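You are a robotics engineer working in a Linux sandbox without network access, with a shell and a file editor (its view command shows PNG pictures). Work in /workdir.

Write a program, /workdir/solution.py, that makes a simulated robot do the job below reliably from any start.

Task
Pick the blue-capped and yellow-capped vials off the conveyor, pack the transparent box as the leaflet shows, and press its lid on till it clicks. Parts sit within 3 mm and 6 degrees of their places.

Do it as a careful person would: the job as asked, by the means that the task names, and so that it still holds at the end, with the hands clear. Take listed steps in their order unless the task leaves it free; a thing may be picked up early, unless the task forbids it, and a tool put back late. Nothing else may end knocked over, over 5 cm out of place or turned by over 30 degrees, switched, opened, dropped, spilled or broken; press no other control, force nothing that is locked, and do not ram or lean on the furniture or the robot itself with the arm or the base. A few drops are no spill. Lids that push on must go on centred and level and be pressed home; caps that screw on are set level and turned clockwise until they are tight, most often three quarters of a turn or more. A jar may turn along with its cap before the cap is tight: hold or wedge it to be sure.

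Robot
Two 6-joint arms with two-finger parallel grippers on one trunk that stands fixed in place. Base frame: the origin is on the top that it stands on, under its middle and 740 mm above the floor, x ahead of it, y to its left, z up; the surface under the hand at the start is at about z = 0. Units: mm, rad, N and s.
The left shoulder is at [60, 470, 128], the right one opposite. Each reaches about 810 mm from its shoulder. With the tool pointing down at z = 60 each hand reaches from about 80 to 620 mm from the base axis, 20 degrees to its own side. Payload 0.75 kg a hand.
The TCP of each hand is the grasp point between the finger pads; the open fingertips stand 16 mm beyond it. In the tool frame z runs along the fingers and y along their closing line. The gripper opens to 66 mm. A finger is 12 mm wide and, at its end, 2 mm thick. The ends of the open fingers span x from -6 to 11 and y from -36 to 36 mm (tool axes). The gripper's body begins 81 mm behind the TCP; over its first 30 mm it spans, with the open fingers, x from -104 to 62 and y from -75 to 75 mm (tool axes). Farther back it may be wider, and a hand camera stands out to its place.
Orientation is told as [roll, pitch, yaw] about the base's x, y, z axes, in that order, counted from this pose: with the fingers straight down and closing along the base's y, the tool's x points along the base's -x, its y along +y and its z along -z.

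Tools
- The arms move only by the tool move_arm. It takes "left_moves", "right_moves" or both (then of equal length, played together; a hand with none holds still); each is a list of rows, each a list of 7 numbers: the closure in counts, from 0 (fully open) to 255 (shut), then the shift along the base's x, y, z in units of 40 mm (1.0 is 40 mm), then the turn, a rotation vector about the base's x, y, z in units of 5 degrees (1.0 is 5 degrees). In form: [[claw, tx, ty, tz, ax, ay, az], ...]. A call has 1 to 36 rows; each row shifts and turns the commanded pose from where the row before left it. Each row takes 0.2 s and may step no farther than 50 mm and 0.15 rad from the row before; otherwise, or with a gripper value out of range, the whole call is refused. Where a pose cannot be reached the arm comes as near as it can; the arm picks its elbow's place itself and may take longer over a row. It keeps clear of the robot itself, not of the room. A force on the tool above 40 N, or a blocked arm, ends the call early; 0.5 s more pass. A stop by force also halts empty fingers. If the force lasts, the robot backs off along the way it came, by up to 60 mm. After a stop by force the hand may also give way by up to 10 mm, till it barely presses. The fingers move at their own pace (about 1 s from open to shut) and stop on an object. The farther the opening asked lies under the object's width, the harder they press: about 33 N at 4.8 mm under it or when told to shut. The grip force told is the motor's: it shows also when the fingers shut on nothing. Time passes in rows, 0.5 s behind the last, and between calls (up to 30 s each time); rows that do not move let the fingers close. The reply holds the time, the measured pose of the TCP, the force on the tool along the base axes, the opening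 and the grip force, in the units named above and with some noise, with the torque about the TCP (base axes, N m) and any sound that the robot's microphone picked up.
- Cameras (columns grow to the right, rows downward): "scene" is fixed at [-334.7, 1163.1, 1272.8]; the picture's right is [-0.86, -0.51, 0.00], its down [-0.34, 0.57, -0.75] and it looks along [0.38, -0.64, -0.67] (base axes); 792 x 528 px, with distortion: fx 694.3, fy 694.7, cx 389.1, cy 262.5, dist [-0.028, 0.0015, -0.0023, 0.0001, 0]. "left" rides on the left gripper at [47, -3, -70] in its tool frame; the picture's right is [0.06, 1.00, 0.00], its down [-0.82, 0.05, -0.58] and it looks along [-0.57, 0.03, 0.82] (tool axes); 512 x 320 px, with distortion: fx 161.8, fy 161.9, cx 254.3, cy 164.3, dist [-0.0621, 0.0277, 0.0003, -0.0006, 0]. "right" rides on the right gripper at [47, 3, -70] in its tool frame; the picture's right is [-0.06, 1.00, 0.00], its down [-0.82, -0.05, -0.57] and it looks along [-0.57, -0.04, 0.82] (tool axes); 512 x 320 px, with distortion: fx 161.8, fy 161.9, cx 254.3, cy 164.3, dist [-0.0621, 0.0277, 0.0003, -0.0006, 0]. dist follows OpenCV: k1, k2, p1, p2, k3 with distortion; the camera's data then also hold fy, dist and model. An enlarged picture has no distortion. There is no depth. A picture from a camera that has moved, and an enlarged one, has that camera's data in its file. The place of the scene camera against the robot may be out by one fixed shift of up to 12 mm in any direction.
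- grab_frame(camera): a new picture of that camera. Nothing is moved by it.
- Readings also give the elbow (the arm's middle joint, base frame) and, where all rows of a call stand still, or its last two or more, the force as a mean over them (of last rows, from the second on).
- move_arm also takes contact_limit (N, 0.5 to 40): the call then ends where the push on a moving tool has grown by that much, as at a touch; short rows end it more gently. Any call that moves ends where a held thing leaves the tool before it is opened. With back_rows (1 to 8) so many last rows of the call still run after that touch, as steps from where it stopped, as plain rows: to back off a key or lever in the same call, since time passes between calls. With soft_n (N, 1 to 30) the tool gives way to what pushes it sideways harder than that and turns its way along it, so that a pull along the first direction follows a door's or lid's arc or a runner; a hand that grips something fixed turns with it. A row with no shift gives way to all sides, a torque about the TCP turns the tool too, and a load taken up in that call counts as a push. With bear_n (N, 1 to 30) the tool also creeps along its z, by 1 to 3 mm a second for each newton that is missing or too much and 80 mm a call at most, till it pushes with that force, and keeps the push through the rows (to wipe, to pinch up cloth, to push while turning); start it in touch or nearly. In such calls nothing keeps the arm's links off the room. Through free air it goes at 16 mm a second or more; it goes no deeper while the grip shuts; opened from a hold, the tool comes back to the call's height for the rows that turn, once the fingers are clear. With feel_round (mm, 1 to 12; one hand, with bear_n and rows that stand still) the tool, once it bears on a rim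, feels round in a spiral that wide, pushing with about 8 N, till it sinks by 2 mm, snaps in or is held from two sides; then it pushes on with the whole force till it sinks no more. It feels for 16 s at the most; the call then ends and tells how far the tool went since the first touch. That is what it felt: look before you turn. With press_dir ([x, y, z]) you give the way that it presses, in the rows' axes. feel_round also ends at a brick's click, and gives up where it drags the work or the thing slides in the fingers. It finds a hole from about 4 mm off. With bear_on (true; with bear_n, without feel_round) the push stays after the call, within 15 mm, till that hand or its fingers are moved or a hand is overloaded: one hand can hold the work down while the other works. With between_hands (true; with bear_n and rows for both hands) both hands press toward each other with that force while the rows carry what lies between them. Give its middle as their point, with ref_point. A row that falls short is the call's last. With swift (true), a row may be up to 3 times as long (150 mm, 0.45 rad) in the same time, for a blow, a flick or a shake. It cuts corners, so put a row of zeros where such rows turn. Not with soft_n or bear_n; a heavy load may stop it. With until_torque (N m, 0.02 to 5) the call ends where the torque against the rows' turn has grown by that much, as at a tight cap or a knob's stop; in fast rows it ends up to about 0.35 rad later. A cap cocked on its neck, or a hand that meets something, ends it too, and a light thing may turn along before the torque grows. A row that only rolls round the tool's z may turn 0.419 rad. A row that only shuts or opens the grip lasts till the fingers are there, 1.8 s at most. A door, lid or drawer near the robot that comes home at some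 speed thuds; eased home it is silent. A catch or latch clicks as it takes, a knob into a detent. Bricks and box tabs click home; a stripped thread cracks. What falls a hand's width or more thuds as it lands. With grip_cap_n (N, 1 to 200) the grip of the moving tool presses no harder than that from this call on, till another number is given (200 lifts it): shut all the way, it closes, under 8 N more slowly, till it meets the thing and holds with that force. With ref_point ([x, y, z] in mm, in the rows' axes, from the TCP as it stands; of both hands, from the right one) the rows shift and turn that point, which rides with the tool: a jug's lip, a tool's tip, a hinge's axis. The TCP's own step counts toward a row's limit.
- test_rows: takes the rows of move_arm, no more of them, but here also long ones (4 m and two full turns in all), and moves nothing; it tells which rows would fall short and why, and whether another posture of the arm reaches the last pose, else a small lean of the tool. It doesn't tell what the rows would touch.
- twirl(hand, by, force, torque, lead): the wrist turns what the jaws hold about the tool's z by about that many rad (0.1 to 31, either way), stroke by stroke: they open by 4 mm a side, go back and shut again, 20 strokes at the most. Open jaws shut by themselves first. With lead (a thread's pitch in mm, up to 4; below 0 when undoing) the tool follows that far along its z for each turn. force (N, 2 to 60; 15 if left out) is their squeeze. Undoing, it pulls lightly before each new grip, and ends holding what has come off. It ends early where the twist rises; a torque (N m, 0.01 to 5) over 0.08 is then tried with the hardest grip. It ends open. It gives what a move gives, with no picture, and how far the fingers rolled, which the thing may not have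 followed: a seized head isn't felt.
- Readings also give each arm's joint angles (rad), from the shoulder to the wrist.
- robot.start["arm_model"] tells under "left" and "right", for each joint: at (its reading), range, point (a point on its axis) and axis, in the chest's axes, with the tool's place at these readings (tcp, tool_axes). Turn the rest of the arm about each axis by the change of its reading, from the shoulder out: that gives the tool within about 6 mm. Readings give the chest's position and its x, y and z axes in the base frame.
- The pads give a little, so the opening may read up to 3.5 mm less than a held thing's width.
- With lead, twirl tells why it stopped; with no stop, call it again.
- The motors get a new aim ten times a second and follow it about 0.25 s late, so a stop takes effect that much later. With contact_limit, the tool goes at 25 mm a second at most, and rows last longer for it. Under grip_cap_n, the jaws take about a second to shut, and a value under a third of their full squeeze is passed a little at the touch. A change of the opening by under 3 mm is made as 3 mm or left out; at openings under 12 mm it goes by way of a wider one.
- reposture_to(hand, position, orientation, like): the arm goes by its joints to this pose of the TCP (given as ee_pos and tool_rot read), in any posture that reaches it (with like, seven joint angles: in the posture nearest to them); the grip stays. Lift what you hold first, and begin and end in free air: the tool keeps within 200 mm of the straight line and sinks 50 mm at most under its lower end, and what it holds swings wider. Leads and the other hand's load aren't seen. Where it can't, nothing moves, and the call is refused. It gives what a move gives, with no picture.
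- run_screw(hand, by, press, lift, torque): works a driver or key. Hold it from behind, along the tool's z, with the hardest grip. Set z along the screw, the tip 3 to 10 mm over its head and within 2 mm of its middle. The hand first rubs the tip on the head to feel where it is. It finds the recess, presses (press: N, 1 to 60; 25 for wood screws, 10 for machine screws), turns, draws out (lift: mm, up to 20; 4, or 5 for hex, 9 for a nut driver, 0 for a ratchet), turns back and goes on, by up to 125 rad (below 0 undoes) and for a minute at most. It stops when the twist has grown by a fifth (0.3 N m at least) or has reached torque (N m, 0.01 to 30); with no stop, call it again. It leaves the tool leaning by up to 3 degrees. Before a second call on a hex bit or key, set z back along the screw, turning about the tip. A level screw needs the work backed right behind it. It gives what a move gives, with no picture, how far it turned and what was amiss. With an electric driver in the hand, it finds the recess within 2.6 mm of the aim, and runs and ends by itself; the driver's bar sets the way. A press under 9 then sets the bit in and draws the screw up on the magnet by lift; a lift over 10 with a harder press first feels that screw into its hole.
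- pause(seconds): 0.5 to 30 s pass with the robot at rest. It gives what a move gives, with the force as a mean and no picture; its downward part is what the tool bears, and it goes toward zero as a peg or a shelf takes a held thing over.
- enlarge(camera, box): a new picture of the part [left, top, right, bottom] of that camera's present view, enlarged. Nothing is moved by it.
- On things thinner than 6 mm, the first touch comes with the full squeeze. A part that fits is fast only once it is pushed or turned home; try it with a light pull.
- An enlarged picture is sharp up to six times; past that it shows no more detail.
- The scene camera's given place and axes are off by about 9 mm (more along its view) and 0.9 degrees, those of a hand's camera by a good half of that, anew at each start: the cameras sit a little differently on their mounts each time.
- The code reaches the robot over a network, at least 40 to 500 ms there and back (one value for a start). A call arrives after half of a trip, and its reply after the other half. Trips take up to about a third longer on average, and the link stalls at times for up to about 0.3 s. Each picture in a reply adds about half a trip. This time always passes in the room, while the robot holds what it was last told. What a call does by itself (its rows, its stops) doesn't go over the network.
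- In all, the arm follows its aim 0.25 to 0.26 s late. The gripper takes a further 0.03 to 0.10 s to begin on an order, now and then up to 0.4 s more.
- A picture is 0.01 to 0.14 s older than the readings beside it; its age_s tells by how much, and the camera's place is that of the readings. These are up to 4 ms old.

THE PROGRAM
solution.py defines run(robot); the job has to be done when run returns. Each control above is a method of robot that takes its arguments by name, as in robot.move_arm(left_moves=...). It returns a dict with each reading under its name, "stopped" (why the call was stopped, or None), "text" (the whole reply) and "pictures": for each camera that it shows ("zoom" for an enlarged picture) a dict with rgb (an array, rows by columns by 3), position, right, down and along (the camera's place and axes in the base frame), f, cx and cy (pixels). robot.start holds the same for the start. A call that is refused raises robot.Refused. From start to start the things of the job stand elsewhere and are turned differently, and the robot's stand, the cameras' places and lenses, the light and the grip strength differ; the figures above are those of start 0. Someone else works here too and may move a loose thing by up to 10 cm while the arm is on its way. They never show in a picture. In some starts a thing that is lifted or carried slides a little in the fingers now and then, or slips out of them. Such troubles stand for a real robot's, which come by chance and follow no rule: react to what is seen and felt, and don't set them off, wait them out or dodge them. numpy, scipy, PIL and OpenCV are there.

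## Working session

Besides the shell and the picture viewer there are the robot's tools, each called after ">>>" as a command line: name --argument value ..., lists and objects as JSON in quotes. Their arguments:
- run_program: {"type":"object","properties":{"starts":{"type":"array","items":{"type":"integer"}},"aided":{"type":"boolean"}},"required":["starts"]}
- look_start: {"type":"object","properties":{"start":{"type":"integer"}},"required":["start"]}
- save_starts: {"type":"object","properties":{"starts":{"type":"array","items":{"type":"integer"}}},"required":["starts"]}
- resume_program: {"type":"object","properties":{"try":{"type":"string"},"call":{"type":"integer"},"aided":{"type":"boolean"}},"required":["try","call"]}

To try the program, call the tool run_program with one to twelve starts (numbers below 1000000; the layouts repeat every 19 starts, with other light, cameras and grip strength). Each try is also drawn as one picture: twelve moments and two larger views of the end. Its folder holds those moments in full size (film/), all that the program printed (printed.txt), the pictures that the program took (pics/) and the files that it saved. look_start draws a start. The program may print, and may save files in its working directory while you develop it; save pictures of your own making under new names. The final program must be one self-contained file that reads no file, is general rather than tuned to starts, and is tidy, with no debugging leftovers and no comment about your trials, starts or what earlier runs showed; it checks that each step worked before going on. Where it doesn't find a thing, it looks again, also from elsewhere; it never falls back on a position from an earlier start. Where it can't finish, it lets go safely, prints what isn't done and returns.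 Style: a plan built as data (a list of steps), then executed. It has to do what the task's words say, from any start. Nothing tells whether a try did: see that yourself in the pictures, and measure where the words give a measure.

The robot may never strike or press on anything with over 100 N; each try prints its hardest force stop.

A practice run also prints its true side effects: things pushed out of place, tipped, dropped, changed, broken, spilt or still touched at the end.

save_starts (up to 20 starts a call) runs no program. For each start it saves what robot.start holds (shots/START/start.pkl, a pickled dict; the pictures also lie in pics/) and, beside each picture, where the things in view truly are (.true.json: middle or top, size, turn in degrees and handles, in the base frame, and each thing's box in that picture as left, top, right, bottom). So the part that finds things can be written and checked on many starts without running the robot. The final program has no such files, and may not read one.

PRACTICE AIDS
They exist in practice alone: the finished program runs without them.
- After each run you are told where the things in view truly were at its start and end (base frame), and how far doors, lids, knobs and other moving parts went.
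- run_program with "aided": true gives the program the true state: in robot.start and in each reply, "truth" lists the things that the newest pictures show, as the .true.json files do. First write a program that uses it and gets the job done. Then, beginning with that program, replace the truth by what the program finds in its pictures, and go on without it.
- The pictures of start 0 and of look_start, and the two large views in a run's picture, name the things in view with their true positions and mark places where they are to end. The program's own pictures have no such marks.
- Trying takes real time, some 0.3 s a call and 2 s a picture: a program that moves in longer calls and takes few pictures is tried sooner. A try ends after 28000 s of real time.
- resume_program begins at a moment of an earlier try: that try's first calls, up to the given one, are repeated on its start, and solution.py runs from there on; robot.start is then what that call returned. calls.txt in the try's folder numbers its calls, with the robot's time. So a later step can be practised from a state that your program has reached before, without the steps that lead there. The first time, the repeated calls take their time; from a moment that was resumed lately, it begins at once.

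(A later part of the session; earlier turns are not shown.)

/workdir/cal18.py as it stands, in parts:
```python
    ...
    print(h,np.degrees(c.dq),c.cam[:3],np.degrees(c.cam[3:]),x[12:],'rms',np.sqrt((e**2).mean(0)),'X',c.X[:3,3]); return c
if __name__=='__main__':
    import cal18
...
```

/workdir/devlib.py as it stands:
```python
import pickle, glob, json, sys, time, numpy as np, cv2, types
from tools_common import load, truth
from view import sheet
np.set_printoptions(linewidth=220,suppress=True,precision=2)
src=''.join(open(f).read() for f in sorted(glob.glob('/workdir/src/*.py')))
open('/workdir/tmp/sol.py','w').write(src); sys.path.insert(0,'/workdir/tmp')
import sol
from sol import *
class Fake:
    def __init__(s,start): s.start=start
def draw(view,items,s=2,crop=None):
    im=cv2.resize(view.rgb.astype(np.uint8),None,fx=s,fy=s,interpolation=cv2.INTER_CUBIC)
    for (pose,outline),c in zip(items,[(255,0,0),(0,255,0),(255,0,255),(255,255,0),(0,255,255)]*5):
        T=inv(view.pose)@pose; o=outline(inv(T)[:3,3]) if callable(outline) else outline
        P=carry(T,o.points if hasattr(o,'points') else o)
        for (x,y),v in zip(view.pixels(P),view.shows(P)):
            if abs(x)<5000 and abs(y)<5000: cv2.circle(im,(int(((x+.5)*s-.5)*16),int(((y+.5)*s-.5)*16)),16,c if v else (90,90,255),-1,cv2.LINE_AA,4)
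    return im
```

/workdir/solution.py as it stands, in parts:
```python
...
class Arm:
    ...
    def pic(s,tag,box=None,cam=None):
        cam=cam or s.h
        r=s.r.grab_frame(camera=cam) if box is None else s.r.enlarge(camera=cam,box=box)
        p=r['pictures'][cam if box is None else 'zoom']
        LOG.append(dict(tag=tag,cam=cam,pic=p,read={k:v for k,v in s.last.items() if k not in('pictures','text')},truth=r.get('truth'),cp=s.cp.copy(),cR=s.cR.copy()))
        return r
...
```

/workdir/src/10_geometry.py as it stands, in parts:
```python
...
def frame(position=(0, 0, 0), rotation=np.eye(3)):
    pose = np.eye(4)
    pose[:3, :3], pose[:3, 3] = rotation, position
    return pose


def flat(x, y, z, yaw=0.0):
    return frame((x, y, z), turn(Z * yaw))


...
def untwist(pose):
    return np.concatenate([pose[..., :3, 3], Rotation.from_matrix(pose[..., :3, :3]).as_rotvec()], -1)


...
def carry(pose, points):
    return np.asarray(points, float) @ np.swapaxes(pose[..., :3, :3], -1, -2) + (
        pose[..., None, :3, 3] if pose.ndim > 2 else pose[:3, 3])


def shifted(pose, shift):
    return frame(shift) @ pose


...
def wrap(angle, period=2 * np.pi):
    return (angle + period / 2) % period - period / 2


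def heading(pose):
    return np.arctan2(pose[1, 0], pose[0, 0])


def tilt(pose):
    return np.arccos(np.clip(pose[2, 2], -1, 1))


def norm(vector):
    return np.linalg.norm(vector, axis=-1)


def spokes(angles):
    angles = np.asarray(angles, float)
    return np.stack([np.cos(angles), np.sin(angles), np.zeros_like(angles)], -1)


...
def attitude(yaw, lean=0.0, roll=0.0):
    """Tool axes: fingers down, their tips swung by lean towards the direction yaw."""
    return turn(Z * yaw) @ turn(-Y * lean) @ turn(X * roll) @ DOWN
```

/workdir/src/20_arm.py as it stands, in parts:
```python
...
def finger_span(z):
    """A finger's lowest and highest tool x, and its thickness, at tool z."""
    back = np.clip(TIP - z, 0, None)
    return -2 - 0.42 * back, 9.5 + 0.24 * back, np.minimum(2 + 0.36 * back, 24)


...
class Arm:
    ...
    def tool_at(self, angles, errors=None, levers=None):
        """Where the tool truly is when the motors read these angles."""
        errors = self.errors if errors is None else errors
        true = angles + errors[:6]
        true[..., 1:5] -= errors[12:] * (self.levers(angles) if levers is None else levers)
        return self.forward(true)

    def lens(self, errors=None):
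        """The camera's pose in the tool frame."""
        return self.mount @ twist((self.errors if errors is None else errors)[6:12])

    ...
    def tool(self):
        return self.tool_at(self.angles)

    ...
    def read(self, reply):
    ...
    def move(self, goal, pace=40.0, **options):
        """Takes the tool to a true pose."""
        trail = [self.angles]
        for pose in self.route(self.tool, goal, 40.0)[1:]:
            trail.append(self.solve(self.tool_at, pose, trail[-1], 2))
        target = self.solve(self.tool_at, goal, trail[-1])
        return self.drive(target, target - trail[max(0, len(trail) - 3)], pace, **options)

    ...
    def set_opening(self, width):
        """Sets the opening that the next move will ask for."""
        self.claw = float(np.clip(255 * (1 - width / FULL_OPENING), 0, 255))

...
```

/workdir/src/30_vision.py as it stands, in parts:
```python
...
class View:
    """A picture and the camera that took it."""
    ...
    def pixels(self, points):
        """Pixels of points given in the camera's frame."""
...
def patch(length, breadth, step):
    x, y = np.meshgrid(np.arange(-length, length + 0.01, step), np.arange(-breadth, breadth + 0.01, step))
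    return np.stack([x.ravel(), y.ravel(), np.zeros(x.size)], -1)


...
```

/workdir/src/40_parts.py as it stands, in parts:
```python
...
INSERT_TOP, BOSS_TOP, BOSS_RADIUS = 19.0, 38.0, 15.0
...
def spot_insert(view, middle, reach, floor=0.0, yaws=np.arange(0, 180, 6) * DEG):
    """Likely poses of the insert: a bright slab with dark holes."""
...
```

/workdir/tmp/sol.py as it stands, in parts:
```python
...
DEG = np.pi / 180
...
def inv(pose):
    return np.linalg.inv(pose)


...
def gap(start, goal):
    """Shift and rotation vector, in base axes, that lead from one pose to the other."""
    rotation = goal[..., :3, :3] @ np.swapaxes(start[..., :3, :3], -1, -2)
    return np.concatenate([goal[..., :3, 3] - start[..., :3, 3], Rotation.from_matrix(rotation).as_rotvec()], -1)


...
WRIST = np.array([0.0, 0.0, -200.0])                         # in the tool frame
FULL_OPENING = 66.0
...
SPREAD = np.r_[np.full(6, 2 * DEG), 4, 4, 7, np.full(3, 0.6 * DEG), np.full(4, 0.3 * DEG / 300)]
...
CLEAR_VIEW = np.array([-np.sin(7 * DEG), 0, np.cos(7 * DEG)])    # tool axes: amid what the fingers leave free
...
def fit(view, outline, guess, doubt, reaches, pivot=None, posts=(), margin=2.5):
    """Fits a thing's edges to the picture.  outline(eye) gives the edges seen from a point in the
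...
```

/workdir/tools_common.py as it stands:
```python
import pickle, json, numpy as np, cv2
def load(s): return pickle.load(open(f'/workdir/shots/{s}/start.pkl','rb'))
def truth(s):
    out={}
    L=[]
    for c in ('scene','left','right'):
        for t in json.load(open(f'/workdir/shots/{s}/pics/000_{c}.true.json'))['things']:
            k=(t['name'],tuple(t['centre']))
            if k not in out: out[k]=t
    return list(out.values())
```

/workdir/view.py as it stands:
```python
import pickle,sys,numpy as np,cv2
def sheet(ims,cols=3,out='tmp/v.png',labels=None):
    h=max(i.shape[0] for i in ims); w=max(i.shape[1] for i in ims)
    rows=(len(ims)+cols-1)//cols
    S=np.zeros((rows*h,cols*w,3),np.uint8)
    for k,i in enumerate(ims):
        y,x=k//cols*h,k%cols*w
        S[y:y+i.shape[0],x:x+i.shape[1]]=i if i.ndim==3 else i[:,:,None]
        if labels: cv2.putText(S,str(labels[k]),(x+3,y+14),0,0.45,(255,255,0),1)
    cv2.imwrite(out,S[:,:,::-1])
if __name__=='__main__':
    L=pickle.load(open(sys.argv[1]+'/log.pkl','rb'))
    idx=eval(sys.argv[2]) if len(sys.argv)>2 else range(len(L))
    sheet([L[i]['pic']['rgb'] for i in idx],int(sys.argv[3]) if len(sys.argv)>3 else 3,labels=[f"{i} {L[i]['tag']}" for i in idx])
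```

```bash
cd /workdir; cat > src/50_bench.py <<'E'

# ---------------------------------------------------------------- the bench: what is where, and the calibration

Block = namedtuple('Block', 'pose length breadth radius top')      # an upright prism with rounded corners
Sighting = namedtuple('Sighting', 'arm angles levers mark seen weight')
SIGHT_NOISE = np.diag(np.repeat([0.15, 0.06 * DEG], 3) ** 2)
LONGEST_REACH = 565.0                                              # shoulder to wrist
LEAFLET_GAP, LEAFLET_SLOPE = 122.0, 0.49                           # the leaflet's stand, behind the conveyor


@dataclass(eq=False)
class Mark:
    """A thing of known shape that lies level, and so serves to calibrate the arms."""
    outline: object
    pose: np.ndarray


def hand_points(opening):
    """Points on the surface of the gripper, in the tool frame."""
    z = np.array([16, 10, 4, -2, -9, -17, -26, -36, -48, -62.0])
    low, high, thick = finger_span(z)
    fingers = [np.stack([x, side * (opening / 2 + y), z], -1)
               for x in (low, (low + high) / 2, high) for y in (0 * z, thick) for side in (-1, 1)]
    body = [patch(83, 75, 25) * [1.05, 1, 1] + [-17, 0, z] for z in (-81, -130)]
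    return np.vstack([*fingers, *body, patch(12, 24, 24) + [50, 0, -62]])


def clearance(points, blocks):
    least = np.full(points.shape[:-1], np.inf)
    for pose, length, breadth, radius, top in blocks:
        beyond = np.abs(carry(inv(pose), points)[..., :2]) - (length, breadth)
        side = norm(np.maximum(beyond, 0)) + np.minimum(beyond.max(-1), 0) - radius
        over = points[..., 2] - top
        least = np.minimum(least, np.where((side > 0) & (over > 0), np.hypot(side, over), np.maximum(side, over)))
    return least


class Bench:
    """Both arms and all that has been seen."""

    def __init__(self, robot):
        self.robot = robot
        self.left, self.right = self.arms = Arm(robot, 'left'), Arm(robot, 'right')
        self.sightings = []
        self.conveyor = None                    # x of its middle line

    def look(self, arm, at=None, zoom=1.0):
        """A picture from the arm's camera, enlarged round a point if one is given."""
        if at is None:
            return View(self.robot.grab_frame(camera=arm.side)['pictures'][arm.side], arm)
        wide = View(self.robot.start['pictures'][arm.side])
        size = np.array(wide.rgb.shape[1::-1])
        middle = wide.pixels(carry(inv(arm.tool @ arm.lens()), at))
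        corner = np.round(np.clip(middle - size / zoom / 2, 0, size - size / zoom))
        box = [int(value) for value in (*corner, *(corner + size / zoom))]
        return View(self.robot.enlarge(camera=arm.side, box=box)['pictures']['zoom'], arm)

    def overview(self):
        return View(self.robot.grab_frame(camera='scene')['pictures']['scene'])

    def learn(self, view, mark, found):
        """Adds a fit of a mark to the calibration."""
        weight = np.linalg.cholesky(np.linalg.inv(found.covariance + SIGHT_NOISE)).T
        self.sightings.append(Sighting(view.arm, view.angles, view.arm.levers(view.angles), mark,
                                       inv(view.pose) @ found.pose, weight))
        self.adjust()

    def adjust(self):
        """Finds the arms' errors and the marks' places that best explain all sightings."""
        marks = list(dict.fromkeys(sighting.mark for sighting in self.sightings))
        count, groups = len(SPREAD), []
        for index, arm in enumerate(self.arms):
            own = [(s.angles, s.levers, marks.index(s.mark), inv(s.seen), s.weight) for s in self.sightings if s.arm is arm]
            if own:
                groups.append((arm, slice(index * count, (index + 1) * count), *map(np.array, zip(*own))))

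        def places(unknowns):
            return np.array([flat(x, y, mark.pose[2, 3], yaw / 100) for mark, (x, y, yaw) in zip(marks, unknowns[2 * count:].reshape(-1, 3))])

        def misses(unknowns):
            result, poses = [unknowns[:2 * count] / 2], places(unknowns)
            for arm, part, angles, levers, which, unseen, weight in groups:
                errors = unknowns[part] * SPREAD
                miss = untwist(inv(arm.tool_at(angles, errors, levers) @ arm.lens(errors)) @ poses[which] @ unseen)
                result.append(np.einsum('nij,nj->ni', weight, miss).ravel() / 2)
            return np.concatenate(result)

        start = np.concatenate([arm.errors / SPREAD for arm in self.arms]
                               + [[*mark.pose[:2, 3], heading(mark.pose) * 100] for mark in marks])
        best = start + least_squares(lambda change: misses(start + change), 0 * start, method='lm', max_nfev=8 * len(start)).x
        for arm, part, *_ in groups:
            arm.errors = best[part] * SPREAD
        for mark, pose in zip(marks, places(best)):
            mark.pose = pose

    def fixtures(self):
        blocks = [Block(np.eye(4), 2000, 2000, 0, 0), Block(np.eye(4), 0, 0, 55, 900)]
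        for arm in self.arms:
            blocks += [Block(frame(arm.shoulder), 0, 0, 120, 22), Block(frame(arm.shoulder), 0, 0, 65, 190)]
        if self.conveyor is not None:
            blocks.append(Block(flat(self.conveyor, 0, 0), 36, 800, 0, 66))
        return blocks

    def room(self, poses, points, blocks):
        """For each tool pose, the least distance from these points of the tool to anything."""
        points = carry(poses, points)
        front = (self.conveyor or 330.0) + LEAFLET_GAP + LEAFLET_SLOPE * np.maximum(points[..., 2] - 50, 0)
        return np.minimum(clearance(points, self.fixtures() + blocks), front - points[..., 0]).min(-1)

    @staticmethod
    def strain(arm, poses):
        """For each tool pose, how awkward it is for the arm; infinite where it is out of reach."""
        wrist = carry(poses, WRIST[None])[..., 0, :] - arm.shoulder
        bearing = np.arctan2(wrist[..., 1], wrist[..., 0])
        twisted = np.abs(wrap(np.arctan2(-poses[..., 0, 1], poses[..., 1, 1]) - bearing))
        stretch = np.minimum(norm(wrist), 600)
        slope = np.arctan2(wrist[..., 2], norm(wrist[..., :2])) - np.arccos(stretch / 606)
        forearm = spokes(bearing) * np.cos(slope)[..., None] + Z * np.sin(slope)[..., None]
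        bend = np.arccos(np.sum(forearm * poses[..., :3, 2], -1))
        reached = ((stretch < LONGEST_REACH + 15) & (norm(wrist[..., :2]) > 130) & (twisted < 140 * DEG)
                   & (bend > 12 * DEG) & (bend < 118 * DEG) & (np.abs(bearing) < 125 * DEG))
        return np.where(reached, (twisted / (90 * DEG)) ** 2 + (np.maximum(stretch - LONGEST_REACH + 35, 0) / 25) ** 2, np.inf)

    def outlooks(self, arm, point, distances, yaws, leans, rolls=(0,)):
        """The safe tool poses that have a point in clear view, and their strain; angles in degrees."""
        poses = []
        for yaw in yaws:
            for lean in leans:
                for roll in rolls:
                    axes = attitude(yaw * DEG, lean * DEG, roll * DEG)
                    poses += [frame(point - axes @ (arm.lens()[:3, 3] + distance * CLEAR_VIEW), axes) for distance in distances]
        poses = np.array(poses)
        strain = self.strain(arm, poses)
        keep = np.isfinite(strain) & (self.room(poses, hand_points(FULL_OPENING)[::3], [Block(np.eye(4), 2000, 2000, 0, 100)]) > 25)
        return poses[keep], strain[keep]

    def aim(self, arm, point, distance, yaws=range(-180, 180, 15)):
        """Turns a camera on a point, from as straight above and as near this distance as it can."""
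        for farther in (1, 1.25, 1.6, 2):
            poses, strain = self.outlooks(arm, point, [distance * farther], yaws, range(-10, 61, 10))
            if len(poses):
                arm.set_opening(FULL_OPENING)
                arm.move(poses[np.argmin(strain + (np.arccos(-poses[:, 2, 2]) / (25 * DEG)) ** 2)])
                return True
        return False

    def park(self, arm):
        spot = arm.shoulder * [1, 1, 0] + [210, -arm.sign * 40, 270]
        if arm.tool[2, 3] < 200:
            arm.move(shifted(arm.tool, Z * (220 - arm.tool[2, 3])))
        arm.move(frame(spot, attitude(arm.bearing(spot))))

    def calibrate(self, arm, mark, count=9):
        """Looks at the insert from postures that differ as much as they can."""
        middle = mark.pose[:3, 3] + Z * INSERT_TOP
        poses, _ = self.outlooks(arm, middle, (220, 280, 380), range(-180, 180, 30), (-15, 0, 15, 30, 40), (-20, 0, 20))
        wrists = carry(poses, WRIST[None])[:, 0] - arm.shoulder
        twisted = wrap(np.arctan2(-poses[:, 0, 1], poses[:, 1, 1]) - np.arctan2(wrists[:, 1], wrists[:, 0]))
        traits = np.c_[wrists / 120, poses[:, :2, 2] / 0.4, twisted / 0.8]
        chosen = [int(np.argmin(norm(traits - traits.mean(0))))]
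        while len(chosen) < min(count, len(poses)):
            chosen.append(int(np.argmax(norm(traits[:, None] - traits[chosen]).min(1))))
        seen = 0
        for index in [chosen[0]] + sorted(chosen[1:], key=lambda index: twisted[index]):
            arm.move(poses[index])
            distance = norm(carry(arm.tool, arm.lens()[:3, 3]) - middle)
            view = self.look(arm, middle, distance / 190) if distance > 260 else self.look(arm)
            found = measure_insert(view, mark.pose, 40)
            if found is None:
                return False
            self.learn(view, mark, found)
            seen += 1
        arm.calibrated = seen >= 5
        return arm.calibrated

E
cat >> src/40_parts.py <<'E'

def measure_insert(view, near, reach):
    """The insert's fit, if it lies within about this reach of a pose; else None."""
    yaws = np.arange(0, 180, 6) * DEG if reach > 40 else heading(near) + np.array([-6, 0, 6]) * DEG
    scale = view.focal[0] / norm(view.pose[:3, 3] - near[:3, 3])
    fits = [fit(view, insert_outline, guess, (15, 5), [10 * scale, 6 * scale, 3, 2, 2], pivot=guess)
            for guess in spot_insert(view, near[:2, 3], reach, near[2, 3], yaws)]
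    fits = [found for found in fits if found.share > 0.85 and found.count > 120 and tilt(found.pose) < 12 * DEG]
    if not fits:
        return None
    pose = max(fits, key=lambda found: found.count).pose
    if abs(wrap(heading(pose) - heading(near))) > np.pi / 2:
        pose = pose @ flat(0, 0, 0, np.pi)
    return fit(view, insert_outline, pose, (20, 6), [2])

E
mkdir -p dev; cat > dev/hook.py <<'E'

# ================= development only =================
import pickle as _pk, time as _time, traceback as _tb
_real_run = run
class _Rec:
    def __init__(s, robot): s._r = robot; s.log = []; s.start = robot.start; s.Refused = robot.Refused
    def __getattr__(s, name):
        f = getattr(s._r, name)
        def call(**k):
            r = f(**k); s.log.append((name, k, _pack(r))); return r
        return call
def _pack(r):
    r = dict(r)
    if r.get('pictures'): r['pictures'] = {c: {**p, 'rgb': cv2.imencode('.png', np.asarray(p['rgb']))[1]} for c, p in r['pictures'].items()}
    return r
def run(robot):
    rec = _Rec(robot); t = _time.time(); c = _time.process_time()
    try: _real_run(rec)
    except Exception: _tb.print_exc(); print(_tb.format_exc())
    finally:
        _pk.dump((_pack(robot.start), rec.log), open('rec.pkl', 'wb'))
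        print('real %.0f s, cpu %.0f s, calls %d, pictures %d' % (_time.time() - t, _time.process_time() - c, len(rec.log), sum(n in ('grab_frame', 'enlarge') for n, _, _ in rec.log)))
E
cat > dev/stage1.py <<'E'

def run(robot):
    np.set_printoptions(precision=2, suppress=True, linewidth=200)
    b = Bench(robot); a = b.left
    b.park(b.right); b.park(a)
    guesses = [p[:3, 3] for p in spot_insert(View(robot.start['pictures']['scene']), (180, 350), 300)[:1]] + [(200, 250, 0), (200, 480, 0), (60, 250, 0)]
    for g in guesses:
        g = np.array([g[0], g[1], 0.])
        b.aim(a, g, 330); v = b.look(a); f = measure_insert(v, frame(g), 200)
        if f: break
    m = Mark(insert_outline, flat(*f.pose[:2, 3], 0, heading(f.pose)))
    print(b.calibrate(a, m), m.pose[:2, 3], heading(m.pose) / DEG)
    print(a.errors[:6] / DEG, a.errors[6:9], a.errors[9:12] / DEG, a.errors[12:] * 300 / DEG)
    for p, d in (((230, 60, 30), 330), ((230, -100, 30), 330), ((380, 350, 90), 280), ((380, 100, 90), 280)):
        b.aim(a, np.array(p, float), d, yaws=range(-45, 1, 15)); b.look(a)
    b.park(a)
E
cat > mk.sh <<'E'
#!/bin/bash
# mk.sh [extra dev file]: development build with the recorder
cat src/*.py $1 dev/hook.py > solution.py
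E
cat >> devlib.py <<'E'
def unpack(r):
    r=dict(r)
    if r.get('pictures'): r['pictures']={c:{**p,'rgb':cv2.imdecode(p['rgb'],1)} for c,p in r['pictures'].items()}
    return r
class End(BaseException): pass
class Replay:
    class Refused(Exception): pass
    def __init__(s,run,stop=None):
        d=glob.glob(f'/workdir/runs/{run}*')[0] if not run.startswith('/') else run
        if '_' in run and not run.startswith('/'): d=f'/workdir/runs/{run}'
        st,s.log=pickle.load(open(d+'/rec.pkl','rb')); s.start=unpack(st); s.i=0; s.stop=stop
    def __getattr__(s,name):
        if name.startswith('__'): raise AttributeError(name)
        def call(**k):
            if s.i>=len(s.log) or s.i==s.stop: raise End()
            n,_,r=s.log[s.i]
            if n!=name: print('replay diverged at',s.i,n,name); raise End()
            s.i+=1; return unpack(r)
        return call
E
./mk.sh dev/stage1.py; python3 - <<'E'
from devlib import *
for s in (0,2,14,15):
    b=Bench(Fake(load(s))); a=b.left; tr=[t for t in truth(s) if 'insert' in t['name']][0]
    t=time.time(); p,_=b.outlooks(a,np.array(tr['centre']),(220, 280, 380), range(-180, 180, 30), (-15, 0, 15, 30, 40), (-20, 0, 20)); print(len(p),time.time()-t)
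    class R:
        def move_arm(s,**k): print(len(k['left_moves']),np.array(k['left_moves'])[0]); return load(0)
    a.robot=R(); t=time.time(); a.move(p[0]); print(time.time()-t)
E
```

```text
199 0.06900453567504883
28 [ 0.   -0.14  0.01 -0.08 -0.13  0.12 -1.31]
0.04329848289489746
219 0.05993533134460449
28 [ 0.   -0.21  0.1  -0.1   0.    0.11 -1.33]
0.03872847557067871
136 0.0630331039428711
28 [ 0.   -0.34 -0.14 -0.08 -0.14  0.12 -1.31]
0.04351949691772461
175 0.0716400146484375
28 [ 0.    0.02  0.49 -0.02  0.13  0.12  1.31]
0.04619097709655762
```

>>> run_program --starts '[18]'

```text
start 18: the program ran to its end; ended at 62 s after 30 calls; force stops 0; side effects: none; picture: runs/013_start18/film.png
truly, at the start (base frame, mm): vial insert middle [127.0, 235.0, 19.0], turned -65.0 degrees; blue-capped sample vial middle [435.0, 325.0, 74.0], turned -102.0 degrees; blue-capped sample vial middle [436.0, 265.0, 74.0], turned -87.0 degrees; yellow-capped solvent vial middle [421.0, 383.0, 74.0], turned -111.0 degrees; blue-capped sample vial middle [432.0, 152.0, 74.0], turned -117.0 degrees; blue-capped sample vial middle [421.0, 82.0, 74.0], turned 57.0 degrees; yellow-capped solvent vial middle [429.0, 33.0, 74.0], turned -91.0 degrees; blue-capped sample vial middle [426.0, -26.0, 74.0], turned -84.0 degrees; blue-capped sample vial middle [434.0, -146.0, 74.0], turned -117.0 degrees; yellow-capped solvent vial middle [434.0, -207.0, 74.0], turned -138.0 degrees; blue-capped sample vial middle [428.0, -278.0, 74.0], turned -89.0 degrees; blue-capped sample vial middle [427.0, -325.0, 74.0], turned -108.0 degrees; yellow-capped solvent vial middle [428.0, -387.0, 74.0], turned -125.0 degrees; desiccant canister middle [297.0, -186.0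, 16.0], turned 4.0 degrees; transparent lid middle [267.0, -340.0, 16.0], turned 151.0 degrees; red-capped sample vial middle [434.0, -84.0, 74.0], turned -134.0 degrees
truly, at the end (base frame, mm): vial insert middle [127.0, 235.0, 19.0], turned -65.0 degrees; blue-capped sample vial middle [435.0, 325.0, 74.0], turned -102.0 degrees; blue-capped sample vial middle [436.0, 265.0, 74.0], turned -87.0 degrees; yellow-capped solvent vial middle [421.0, 383.0, 74.0], turned -111.0 degrees; blue-capped sample vial middle [432.0, 152.0, 74.0], turned -117.0 degrees; blue-capped sample vial middle [421.0, 82.0, 74.0], turned 57.0 degrees; yellow-capped solvent vial middle [429.0, 33.0, 74.0], turned -91.0 degrees; blue-capped sample vial middle [426.0, -26.0, 74.0], turned -84.0 degrees; blue-capped sample vial middle [434.0, -146.0, 74.0], turned -117.0 degrees; yellow-capped solvent vial middle [434.0, -207.0, 74.0], turned -138.0 degrees; blue-capped sample vial middle [428.0, -278.0, 74.0], turned -89.0 degrees; blue-capped sample vial middle [427.0, -325.0, 74.0], turned -108.0 degrees; yellow-capped solvent vial middle [428.0, -387.0, 74.0], turned -125.0 degrees; desiccant canister middle [297.0, -186.0, 16.0], turned 4.0 degrees; transparent lid middle [267.0, -340.0, 16.0], turned 151.0 degrees; red-capped sample vial middle [434.0, -84.0, 74.0], turned -134.0 degrees
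True [133.06 237.89] -64.54986071016671
[-0.   -0.01 -0.14 -1.26 -0.84 -1.08] [-1.47 -0.71  6.61] [-0.46 -0.05  0.12] [-0.04 -0.06  0.17 -0.06]
real 42 s, cpu 5 s, calls 30, pictures 14
```

>>> run_program --starts '[2,6,11,15]'

```text
start 2: the program ran to its end; ended at 62 s after 30 calls; force stops 0; side effects: none; picture: runs/014_start2/film.png
truly, at the start (base frame, mm): vial insert middle [168.0, 186.0, 19.0], turned 114.0 degrees; blue-capped sample vial middle [421.0, 290.0, 74.0], turned 39.0 degrees; blue-capped sample vial middle [426.0, 176.0, 74.0], turned -102.0 degrees; yellow-capped solvent vial middle [425.0, 116.0, 74.0], turned -135.0 degrees; blue-capped sample vial middle [435.0, 65.0, 74.0], turned -12.0 degrees; blue-capped sample vial middle [435.0, -5.0, 74.0], turned -50.0 degrees; yellow-capped solvent vial middle [432.0, -84.0, 74.0], turned 125.0 degrees; blue-capped sample vial middle [435.0, -135.0, 74.0], turned -86.0 degrees; blue-capped sample vial middle [434.0, -246.0, 74.0], turned -117.0 degrees; yellow-capped solvent vial middle [434.0, -307.0, 74.0], turned -138.0 degrees; blue-capped sample vial middle [430.0, -375.0, 74.0], turned -101.0 degrees; blue-capped sample vial middle [420.0, -474.0, 74.0], turned 30.0 degrees; yellow-capped solvent vial middle [424.0, -517.0, 74.0], turned 10.0 degrees; desiccant canister middle [485.0, -415.0, 16.0], turned -62.0 degrees; transparent lid middle [254.0, -430.0, 16.0], turned -28.0 degrees; red-capped sample vial middle [434.0, -184.0, 74.0], turned -134.0 degrees
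truly, at the end (base frame, mm): vial insert middle [168.0, 186.0, 19.0], turned 114.0 degrees; blue-capped sample vial middle [421.0, 290.0, 74.0], turned 39.0 degrees; blue-capped sample vial middle [426.0, 176.0, 74.0], turned -102.0 degrees; yellow-capped solvent vial middle [425.0, 116.0, 74.0], turned -135.0 degrees; blue-capped sample vial middle [435.0, 65.0, 74.0], turned -12.0 degrees; blue-capped sample vial middle [435.0, -5.0, 74.0], turned -50.0 degrees; yellow-capped solvent vial middle [432.0, -84.0, 74.0], turned 125.0 degrees; blue-capped sample vial middle [435.0, -135.0, 74.0], turned -86.0 degrees; blue-capped sample vial middle [434.0, -246.0, 74.0], turned -117.0 degrees; yellow-capped solvent vial middle [434.0, -307.0, 74.0], turned -138.0 degrees; blue-capped sample vial middle [430.0, -375.0, 74.0], turned -101.0 degrees; blue-capped sample vial middle [420.0, -474.0, 74.0], turned 30.0 degrees; yellow-capped solvent vial middle [424.0, -517.0, 74.0], turned 10.0 degrees; desiccant canister middle [485.0, -415.0, 16.0], turned -62.0 degrees; transparent lid middle [254.0, -430.0, 16.0], turned -28.0 degrees; red-capped sample vial middle [434.0, -184.0, 74.0], turned -134.0 degrees
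True [158.61 188.25] -65.09534766107438
[ 0.   -0.89  0.41 -0.45  3.17 -0.44] [1.66 4.54 0.27] [0.28 0.3  0.23] [ 0.18 -0.11  0.69 -0.28]
real 61 s, cpu 5 s, calls 30, pictures 14

start 6: the program ran to its end; ended at 64 s after 31 calls; force stops 0; side effects: none; picture: runs/014_start6/film.png
truly, at the start (base frame, mm): vial insert middle [68.0, 266.0, 19.0], turned -31.0 degrees; blue-capped sample vial middle [339.0, 408.0, 74.0], turned 121.0 degrees; blue-capped sample vial middle [331.0, 160.0, 74.0], turned -161.0 degrees; yellow-capped solvent vial middle [325.0, 215.0, 74.0], turned -135.0 degrees; blue-capped sample vial middle [320.0, 346.0, 74.0], turned -20.0 degrees; blue-capped sample vial middle [335.0, 95.0, 74.0], turned -50.0 degrees; yellow-capped solvent vial middle [329.0, 33.0, 74.0], turned -91.0 degrees; blue-capped sample vial middle [326.0, -26.0, 74.0], turned -84.0 degrees; blue-capped sample vial middle [339.0, -154.0, 74.0], turned 33.0 degrees; yellow-capped solvent vial middle [334.0, -207.0, 74.0], turned -138.0 degrees; blue-capped sample vial middle [325.0, -266.0, 74.0], turned -90.0 degrees; blue-capped sample vial middle [327.0, -325.0, 74.0], turned -108.0 degrees; yellow-capped solvent vial middle [328.0, -387.0, 74.0], turned -125.0 degrees; desiccant canister middle [432.0, -135.0, 16.0], turned 109.0 degrees; transparent lid middle [104.0, -279.0, 16.0], turned -3.0 degrees; red-capped sample vial middle [334.0, -84.0, 74.0], turned -134.0 degrees
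truly, at the end (base frame, mm): vial insert middle [68.0, 266.0, 19.0], turned -31.0 degrees; blue-capped sample vial middle [339.0, 408.0, 74.0], turned 121.0 degrees; blue-capped sample vial middle [331.0, 160.0, 74.0], turned -161.0 degrees; yellow-capped solvent vial middle [325.0, 215.0, 74.0], turned -135.0 degrees; blue-capped sample vial middle [320.0, 346.0, 74.0], turned -20.0 degrees; blue-capped sample vial middle [335.0, 95.0, 74.0], turned -50.0 degrees; yellow-capped solvent vial middle [329.0, 33.0, 74.0], turned -91.0 degrees; blue-capped sample vial middle [326.0, -26.0, 74.0], turned -84.0 degrees; blue-capped sample vial middle [339.0, -154.0, 74.0], turned 33.0 degrees; yellow-capped solvent vial middle [334.0, -207.0, 74.0], turned -138.0 degrees; blue-capped sample vial middle [325.0, -266.0, 74.0], turned -90.0 degrees; blue-capped sample vial middle [327.0, -325.0, 74.0], turned -108.0 degrees; yellow-capped solvent vial middle [328.0, -387.0, 74.0], turned -125.0 degrees; desiccant canister middle [432.0, -135.0, 16.0], turned 109.0 degrees; transparent lid middle [104.0, -279.0, 16.0], turned -3.0 degrees; red-capped sample vial middle [334.0, -84.0, 74.0], turned -134.0 degrees
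True [ 62.69 264.51] -32.238811043765956
[-0.   -0.13  0.05  2.83  1.33  4.72] [-2.5   0.6  -6.81] [ 0.13 -0.03 -0.48] [-0.15 -0.38  0.16 -0.11]
real 61 s, cpu 5 s, calls 31, pictures 14

start 11: the program ran to its end; ended at 63 s after 31 calls; force stops 0; side effects: none; picture: runs/014_start11/film.png
truly, at the start (base frame, mm): vial insert middle [195.0, 297.0, 19.0], turned 10.0 degrees; blue-capped sample vial middle [436.0, 406.0, 74.0], turned -88.0 degrees; blue-capped sample vial middle [439.0, 324.0, 74.0], turned 95.0 degrees; yellow-capped solvent vial middle [426.0, 265.0, 74.0], turned -135.0 degrees; blue-capped sample vial middle [435.0, 222.0, 74.0], turned 2.0 degrees; blue-capped sample vial middle [435.0, 145.0, 74.0], turned -50.0 degrees; yellow-capped solvent vial middle [429.0, 83.0, 74.0], turned -91.0 degrees; blue-capped sample vial middle [425.0, 14.0, 74.0], turned -88.0 degrees; blue-capped sample vial middle [434.0, -96.0, 74.0], turned -117.0 degrees; yellow-capped solvent vial middle [434.0, -157.0, 74.0], turned -138.0 degrees; blue-capped sample vial middle [432.0, -222.0, 74.0], turned -90.0 degrees; blue-capped sample vial middle [431.0, -395.0, 74.0], turned -3.0 degrees; yellow-capped solvent vial middle [428.0, -337.0, 74.0], turned -125.0 degrees; desiccant canister middle [379.0, 32.0, 16.0], turned -115.0 degrees; transparent lid middle [143.0, -256.0, 16.0], turned -48.0 degrees; red-capped sample vial middle [434.0, -34.0, 74.0], turned -134.0 degrees
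truly, at the end (base frame, mm): vial insert middle [195.0, 297.0, 19.0], turned 10.0 degrees; blue-capped sample vial middle [436.0, 406.0, 74.0], turned -88.0 degrees; blue-capped sample vial middle [439.0, 324.0, 74.0], turned 95.0 degrees; yellow-capped solvent vial middle [426.0, 265.0, 74.0], turned -135.0 degrees; blue-capped sample vial middle [435.0, 222.0, 74.0], turned 2.0 degrees; blue-capped sample vial middle [435.0, 145.0, 74.0], turned -50.0 degrees; yellow-capped solvent vial middle [429.0, 83.0, 74.0], turned -91.0 degrees; blue-capped sample vial middle [425.0, 14.0, 74.0], turned -88.0 degrees; blue-capped sample vial middle [434.0, -96.0, 74.0], turned -117.0 degrees; yellow-capped solvent vial middle [434.0, -157.0, 74.0], turned -138.0 degrees; blue-capped sample vial middle [432.0, -222.0, 74.0], turned -90.0 degrees; blue-capped sample vial middle [431.0, -395.0, 74.0], turned -3.0 degrees; yellow-capped solvent vial middle [428.0, -337.0, 74.0], turned -125.0 degrees; desiccant canister middle [379.0, 32.0, 16.0], turned -115.0 degrees; transparent lid middle [143.0, -256.0, 16.0], turned -48.0 degrees
True [196.16 294.9 ] 9.823457183926335
[-0.   -0.11  0.28  1.62 -0.55  2.81] [  4.42  -1.01 -12.68] [-0.3   0.33 -0.18] [ 0.01 -0.27 -0.08 -0.07]
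real 59 s, cpu 5 s, calls 31, pictures 14

start 15: the program ran to its end; ended at 58 s after 31 calls; force stops 0; side effects: none; picture: runs/014_start15/film.png
truly, at the start (base frame, mm): vial insert middle [221.0, 542.0, 19.0], turned 80.0 degrees; blue-capped sample vial middle [426.0, 536.0, 74.0], turned 99.0 degrees; blue-capped sample vial middle [429.0, 411.0, 74.0], turned -95.0 degrees; yellow-capped solvent vial middle [425.0, 366.0, 74.0], turned -135.0 degrees; blue-capped sample vial middle [432.0, 302.0, 74.0], turned -117.0 degrees; blue-capped sample vial middle [439.0, 235.0, 74.0], turned -153.0 degrees; yellow-capped solvent vial middle [429.0, 183.0, 74.0], turned -91.0 degrees; blue-capped sample vial middle [425.0, 118.0, 74.0], turned -86.0 degrees; blue-capped sample vial middle [428.0, 22.0, 74.0], turned 83.0 degrees; yellow-capped solvent vial middle [434.0, -57.0, 74.0], turned -138.0 degrees; blue-capped sample vial middle [437.0, -114.0, 74.0], turned -89.0 degrees; blue-capped sample vial middle [427.0, -175.0, 74.0], turned -108.0 degrees; yellow-capped solvent vial middle [438.0, -290.0, 74.0], turned 137.0 degrees; desiccant canister middle [93.0, 148.0, 16.0], turned 2.0 degrees; transparent lid middle [136.0, -196.0, 16.0], turned -131.0 degrees; red-capped sample vial middle [434.0, 66.0, 74.0], turned -134.0 degrees
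truly, at the end (base frame, mm): vial insert middle [221.0, 542.0, 19.0], turned 80.0 degrees; blue-capped sample vial middle [426.0, 536.0, 74.0], turned 99.0 degrees; blue-capped sample vial middle [429.0, 411.0, 74.0], turned -95.0 degrees; yellow-capped solvent vial middle [425.0, 366.0, 74.0], turned -135.0 degrees; blue-capped sample vial middle [432.0, 302.0, 74.0], turned -117.0 degrees; blue-capped sample vial middle [439.0, 235.0, 74.0], turned -153.0 degrees; yellow-capped solvent vial middle [429.0, 183.0, 74.0], turned -91.0 degrees; blue-capped sample vial middle [425.0, 118.0, 74.0], turned -86.0 degrees; blue-capped sample vial middle [428.0, 22.0, 74.0], turned 83.0 degrees; yellow-capped solvent vial middle [434.0, -57.0, 74.0], turned -138.0 degrees; blue-capped sample vial middle [437.0, -114.0, 74.0], turned -89.0 degrees; blue-capped sample vial middle [427.0, -175.0, 74.0], turned -108.0 degrees; yellow-capped solvent vial middle [438.0, -290.0, 74.0], turned 137.0 degrees; desiccant canister middle [93.0, 148.0, 16.0], turned 2.0 degrees; transparent lid middle [136.0, -196.0, 16.0], turned -131.0 degrees; large transparent box middle [275.0, 125.0, 31.0], turned -90.0 degrees
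True [221.52 536.98] 79.08383846778423
[-0.    0.22  0.03  3.48  0.34 -1.07] [ 2.45  0.56 -3.48] [-0.02 -0.36 -0.19] [ 0.   -0.29  0.12 -0.11]
real 57 s, cpu 5 s, calls 31, pictures 14
```

```bash
cd /workdir; cat > t2.py <<'E'
from devlib import *
def stage1(run):
    rob=Replay(run); views=[]; keep={}
    ol=Bench.look
    def look(s,*a,**k):
        keep['b']=s; v=ol(s,*a,**k); views.append(v); return v
    Bench.look=look
    ns=dict(vars(sol)); ns['print']=lambda *a:None; exec(open('dev/stage1.py').read(),ns)
    try: ns['run'](rob)
    except End: pass
    Bench.look=ol
    return keep['b'],views
if __name__=='__main__':
    D={}
    for r in ('013_start18','014_start2','014_start6','014_start11','014_start15'):
        b,v=stage1(r); b.robot=None
        for a in b.arms: a.robot=None
        D[int(r.split('start')[1])]=(b,v)
        R=np.array([untwist(inv(s.arm.tool_at(s.angles)@s.arm.lens())@s.mark.pose@inv(s.seen)) for s in b.sightings])
        print(r,len(R),np.sqrt((R**2).mean(0))/np.repeat([1,DEG],3))
    pickle.dump(D,open('tmp/st1.pkl','wb'))
    sheet([v.rgb.astype(np.uint8) for s in (2,6,11,15) for v in D[s][1][-4:-1]],3)
E
python3 t2.py
```

```text
013_start18 9 [0.91 0.41 0.31 0.11 0.12 0.12]
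014_start2 9 [2.44 2.24 0.98 0.47 0.36 0.29]
014_start6 9 [2.03 1.94 0.99 0.38 0.36 0.32]
014_start11 9 [0.54 0.64 0.27 0.13 0.09 0.09]
014_start15 9 [0.76 0.99 0.44 0.18 0.12 0.11]
```

View /workdir/tmp/v.png

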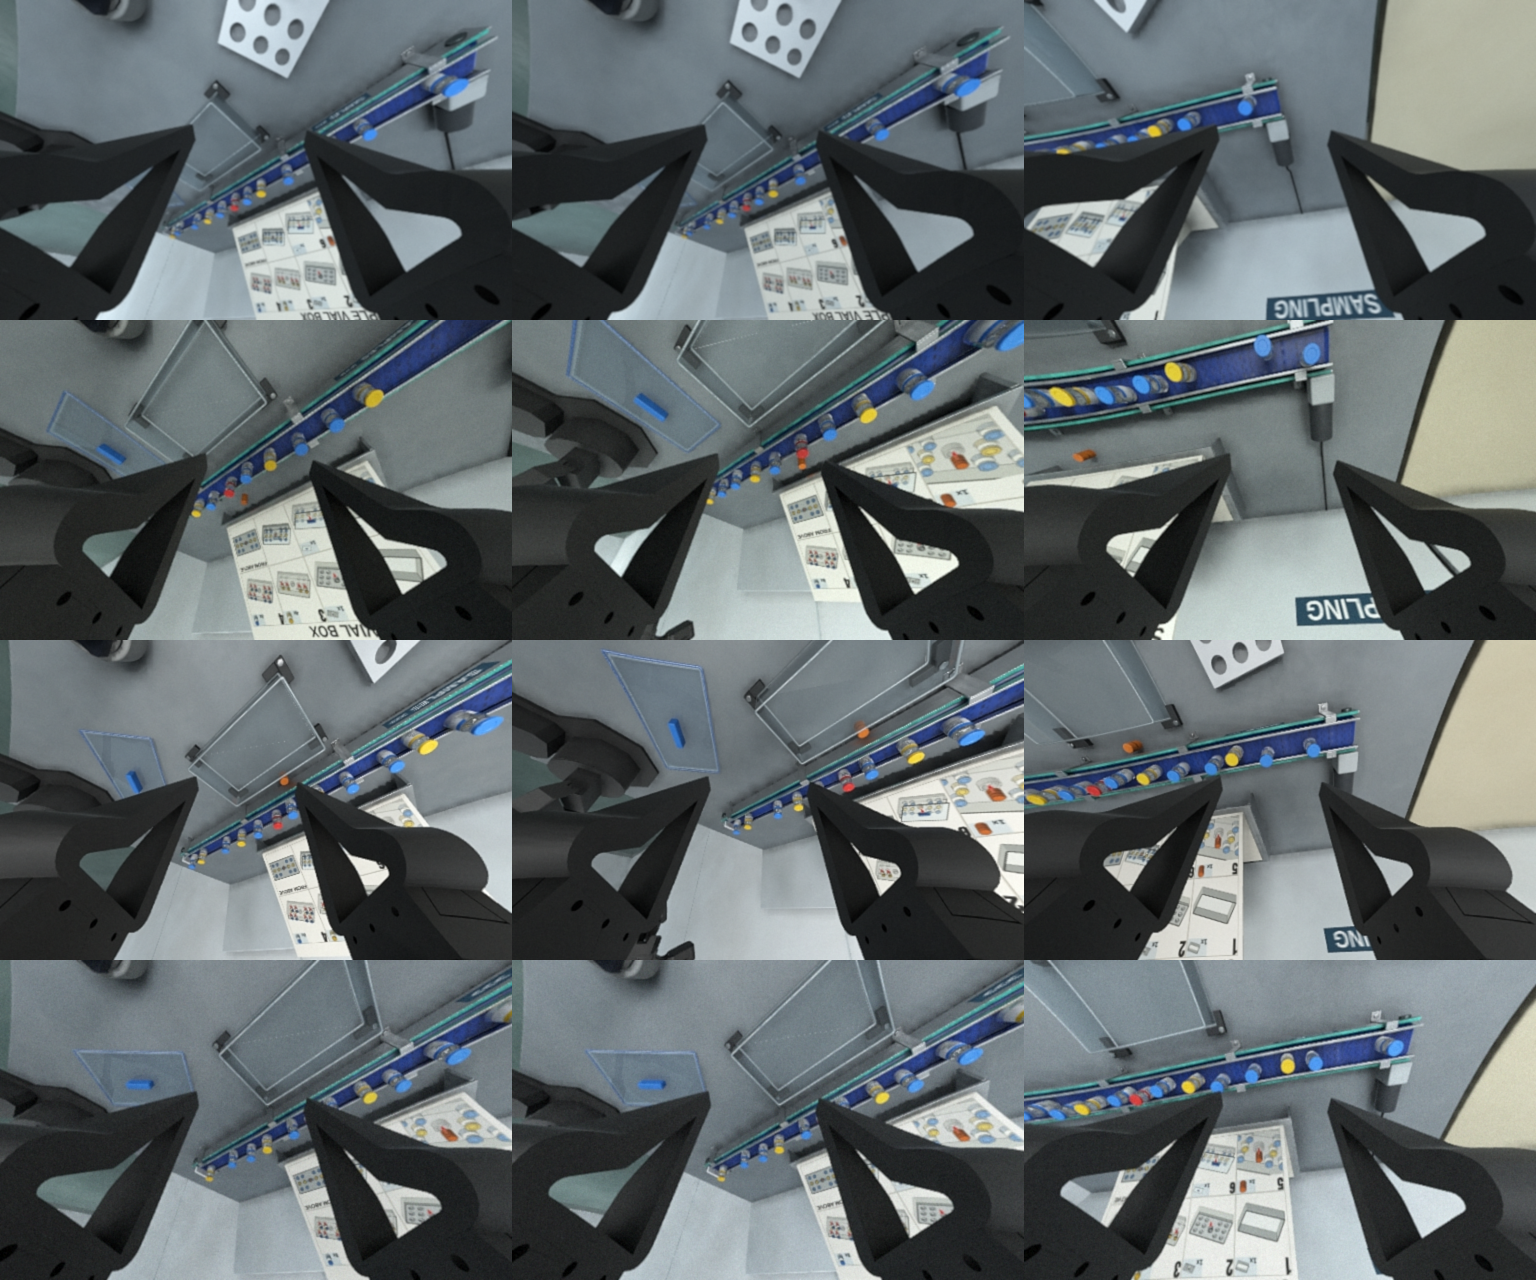

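```bash
cd /workdir; cat > t3.py <<'E'
from devlib import *
D=pickle.load(open('tmp/st1.pkl','rb'))
for s in (2,6,15,18):
    b,V=D[s]; print(s)
    for g in b.sightings:
        cam=g.arm.tool_at(g.angles)@g.arm.lens(); E=cam@g.seen
        r=untwist(inv(cam)@g.mark.pose@inv(g.seen))
        print(' q',(g.angles/DEG).round(0),'d',round(norm(g.seen[:3,3])),'miss',gap(g.mark.pose,E)/np.repeat([1,DEG],3),'chi',round(norm(g.weight@r),1),'lev',g.levers.round(0))
E
python3 t3.py
```

```text
2
 q [ 66. -18. 122.   7.  63. -27.] d 238 miss [ 0.61  0.53 -0.31  0.27 -0.64  0.14] chi 2.9 lev [-279. -315.   10.  -23.]
 q [  41.   24.   74.   28.  111. -135.] d 296 miss [ 0.54  0.41  0.39  0.24 -0.68 -0.02] chi 4.8 lev [-428. -249.   43.   45.]
 q [ 111.   -8.   89.  -25.  102. -132.] d 406 miss [ 0.2  -0.16 -0.21  0.2  -0.84 -0.08] chi 3.5 lev [-304. -289.  -41.    3.]
 q [  0. -14. 114.  38.  99. -95.] d 380 miss [ 0.32 -0.7   1.5   0.09 -0.36  0.02] chi 5.0 lev [-251. -266.   59.   29.]
 q [ 70.  22.  66.   4. 109. -80.] d 301 miss [ 0.56  0.36  0.18  0.13 -0.79 -0.06] chi 3.2 lev [-438. -269.    7.   30.]
 q [100. -40. 112. -17.  88.  95.] d 399 miss [ 0.94  0.53  0.39  0.32 -0.56 -0.02] chi 3.3 lev [-172. -318.  -27.  -33.]
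 q [ 34.  -4.  86.  24. 104. 127.] d 393 miss [ 0.62 -0.7   0.33 -0.04 -0.23  0.02] chi 2.4 lev [-324. -286.   40.    8.]
 q [ 68.  20.  80.   2. 102. 131.] d 247 miss [ 0.86 -0.31 -0.3  -0.   -0.59  0.02] chi 3.5 lev [-417. -258.    3.   37.]
 q [120.   2. 109. -37.  91. 148.] d 296 miss [ 0.5   1.1  -0.97  0.03 -0.75  0.  ] chi 6.5 lev [-320. -250.  -56.   37.]
6
 q [ 86. -21. 112.  -0.  90.  -4.] d 306 miss [ 0.5   0.29 -0.29  0.26 -0.39  0.04] chi 2.3 lev [-247. -299.   -1.    1.]
 q [  56.   21.   84.   18.  115. -129.] d 312 miss [ 0.58 -0.14  0.01  0.37 -0.51 -0.06] chi 3.6 lev [-390. -227.   27.   62.]
 q [ 109.  -10.  118.  -15.   87. -132.] d 251 miss [ 0.38  0.52 -0.78  0.75 -0.74  0.04] chi 3.3 lev [-269. -262.  -25.   26.]
 q [ -20.  -29.  126.   26.  115. -116.] d 384 miss [ 0.37 -0.37  0.76 -0.13 -0.29  0.02] chi 3.5 lev [-151. -246.   40.   48.]
 q [ 52. -25.  99.  13. 107. -98.] d 404 miss [ 0.43  0.13  0.26  0.32 -0.45 -0.01] chi 2.1 lev [-214. -287.   21.    1.]
 q [117. -14. 123. -26.  83.  60.] d 237 miss [-0.17  0.62 -0.    0.49 -0.24 -0.01] chi 2.5 lev [-253. -268.  -41.   21.]
 q [ 75.  -1. 108.   1.  92.  99.] d 254 miss [ 0.21 -0.22 -0.24  0.24 -0.44  0.07] chi 2.6 lev [-308. -254.    2.   33.]
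 q [ 31. -26. 105.  21. 109. 120.] d 409 miss [ 0.48  0.15  0.51  0.04 -0.5   0.07] chi 1.9 lev [-204. -280.   33.   12.]
 q [109.  -6.  83. -13. 114. 130.] d 406 miss [ 0.49  0.2   0.37  0.39 -0.58 -0.04] chi 3.2 lev [-299. -273.  -20.   17.]
15
 q [-32. -31. 120.   0.  92.  -2.] d 302 miss [-0.1  -0.07 -0.08  0.09 -0.05  0.06] chi 0.9 lev [-195. -299.    0.    1.]
 q [ -67.   12.   97.   14.  113. -133.] d 312 miss [-0.15  0.73  0.36  0.19  0.15 -0.04] chi 1.7 lev [-337. -218.   21.   65.]
 q [-106.  -25.  109.   19.  117. -129.] d 411 miss [ 0.25  0.29  0.1   0.14 -0.08  0.01] chi 1.3 lev [-189. -263.   29.   32.]
 q [  14.  -21.   99.  -19.  115. -141.] d 393 miss [-0.24  0.08  0.01  0.01  0.43  0.06] chi 1.6 lev [-217. -270.  -29.   20.]
 q [ -31.   -2.  100.   -2.  107. -122.] d 305 miss [-0.17  0.07 -0.1   0.18  0.31 -0.03] chi 1.6 lev [-303. -254.   -3.   43.]
 q [-31.  -2.  99.  -5. 109. 123.] d 301 miss [-0.11  0.18 -0.17  0.05  0.15 -0.01] chi 1.0 lev [-303. -254.   -8.   44.]
 q [-75. -19.  98.  12. 115. 141.] d 406 miss [ 0.02  0.23  0.13  0.18 -0.12  0.02] chi 1.1 lev [-228. -269.   19.   24.]
 q [ 46. -27. 110. -26. 117. 130.] d 385 miss [-0.08 -0.01  0.19  0.02  0.02 -0.04] chi 0.7 lev [-181. -263.  -39.   29.]
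 q [  6.  10.  99. -22. 111. 134.] d 277 miss [-0.15  0.02  0.02  0.01  0.16  0.07] chi 1.2 lev [-330. -221.  -33.   62.]
18
 q [ 74. -23. 113.   0.  89. -15.] d 295 miss [ 0.1   0.1  -0.35  0.09 -0.24  0.01] chi 1.5 lev [-238. -300.    1.   -0.]
 q [  56.   17.   83.   14.  117. -127.] d 277 miss [ 0.44 -0.01 -0.08  0.07 -0.27  0.  ] chi 1.7 lev [-380. -238.   21.   58.]
 q [ 106.   -6.   84.  -14.  117. -139.] d 393 miss [ 0.23  0.05 -0.02  0.09 -0.26 -0.02] chi 1.1 lev [-293. -267.  -22.   24.]
 q [   7.    2.   97.   28.  117. -114.] d 384 miss [-0.15 -0.29  0.44 -0.07 -0.03  0.01] chi 1.5 lev [-310. -240.   42.   53.]
 q [  41.  -21.   96.   16.  111. -103.] d 393 miss [ 0.13 -0.02  0.05 -0.03 -0.15  0.03] chi 0.7 lev [-226. -279.   25.    7.]
 q [110. -33. 104. -14. 108.  75.] d 399 miss [-0.19  0.    0.63  0.18 -0.13 -0.  ] chi 1.9 lev [-170. -285.  -21.   -2.]
 q [124. -12. 130. -31.  90. 134.] d 235 miss [ 0.15  0.14 -0.18 -0.01 -0.12 -0.  ] chi 1.0 lev [-223. -227.  -46.   46.]
 q [ 11. -39. 114.  27. 110. 138.] d 389 miss [-0.28 -0.14  0.04 -0.09  0.07 -0.05] chi 0.9 lev [-137. -279.   40.    5.]
 q [ 69.   7.  89.   3. 111. 133.] d 283 miss [ 0.28 -0.03 -0.01 -0.06 -0.21 -0.  ] chi 1.4 lev [-349. -254.    6.   44.]
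```

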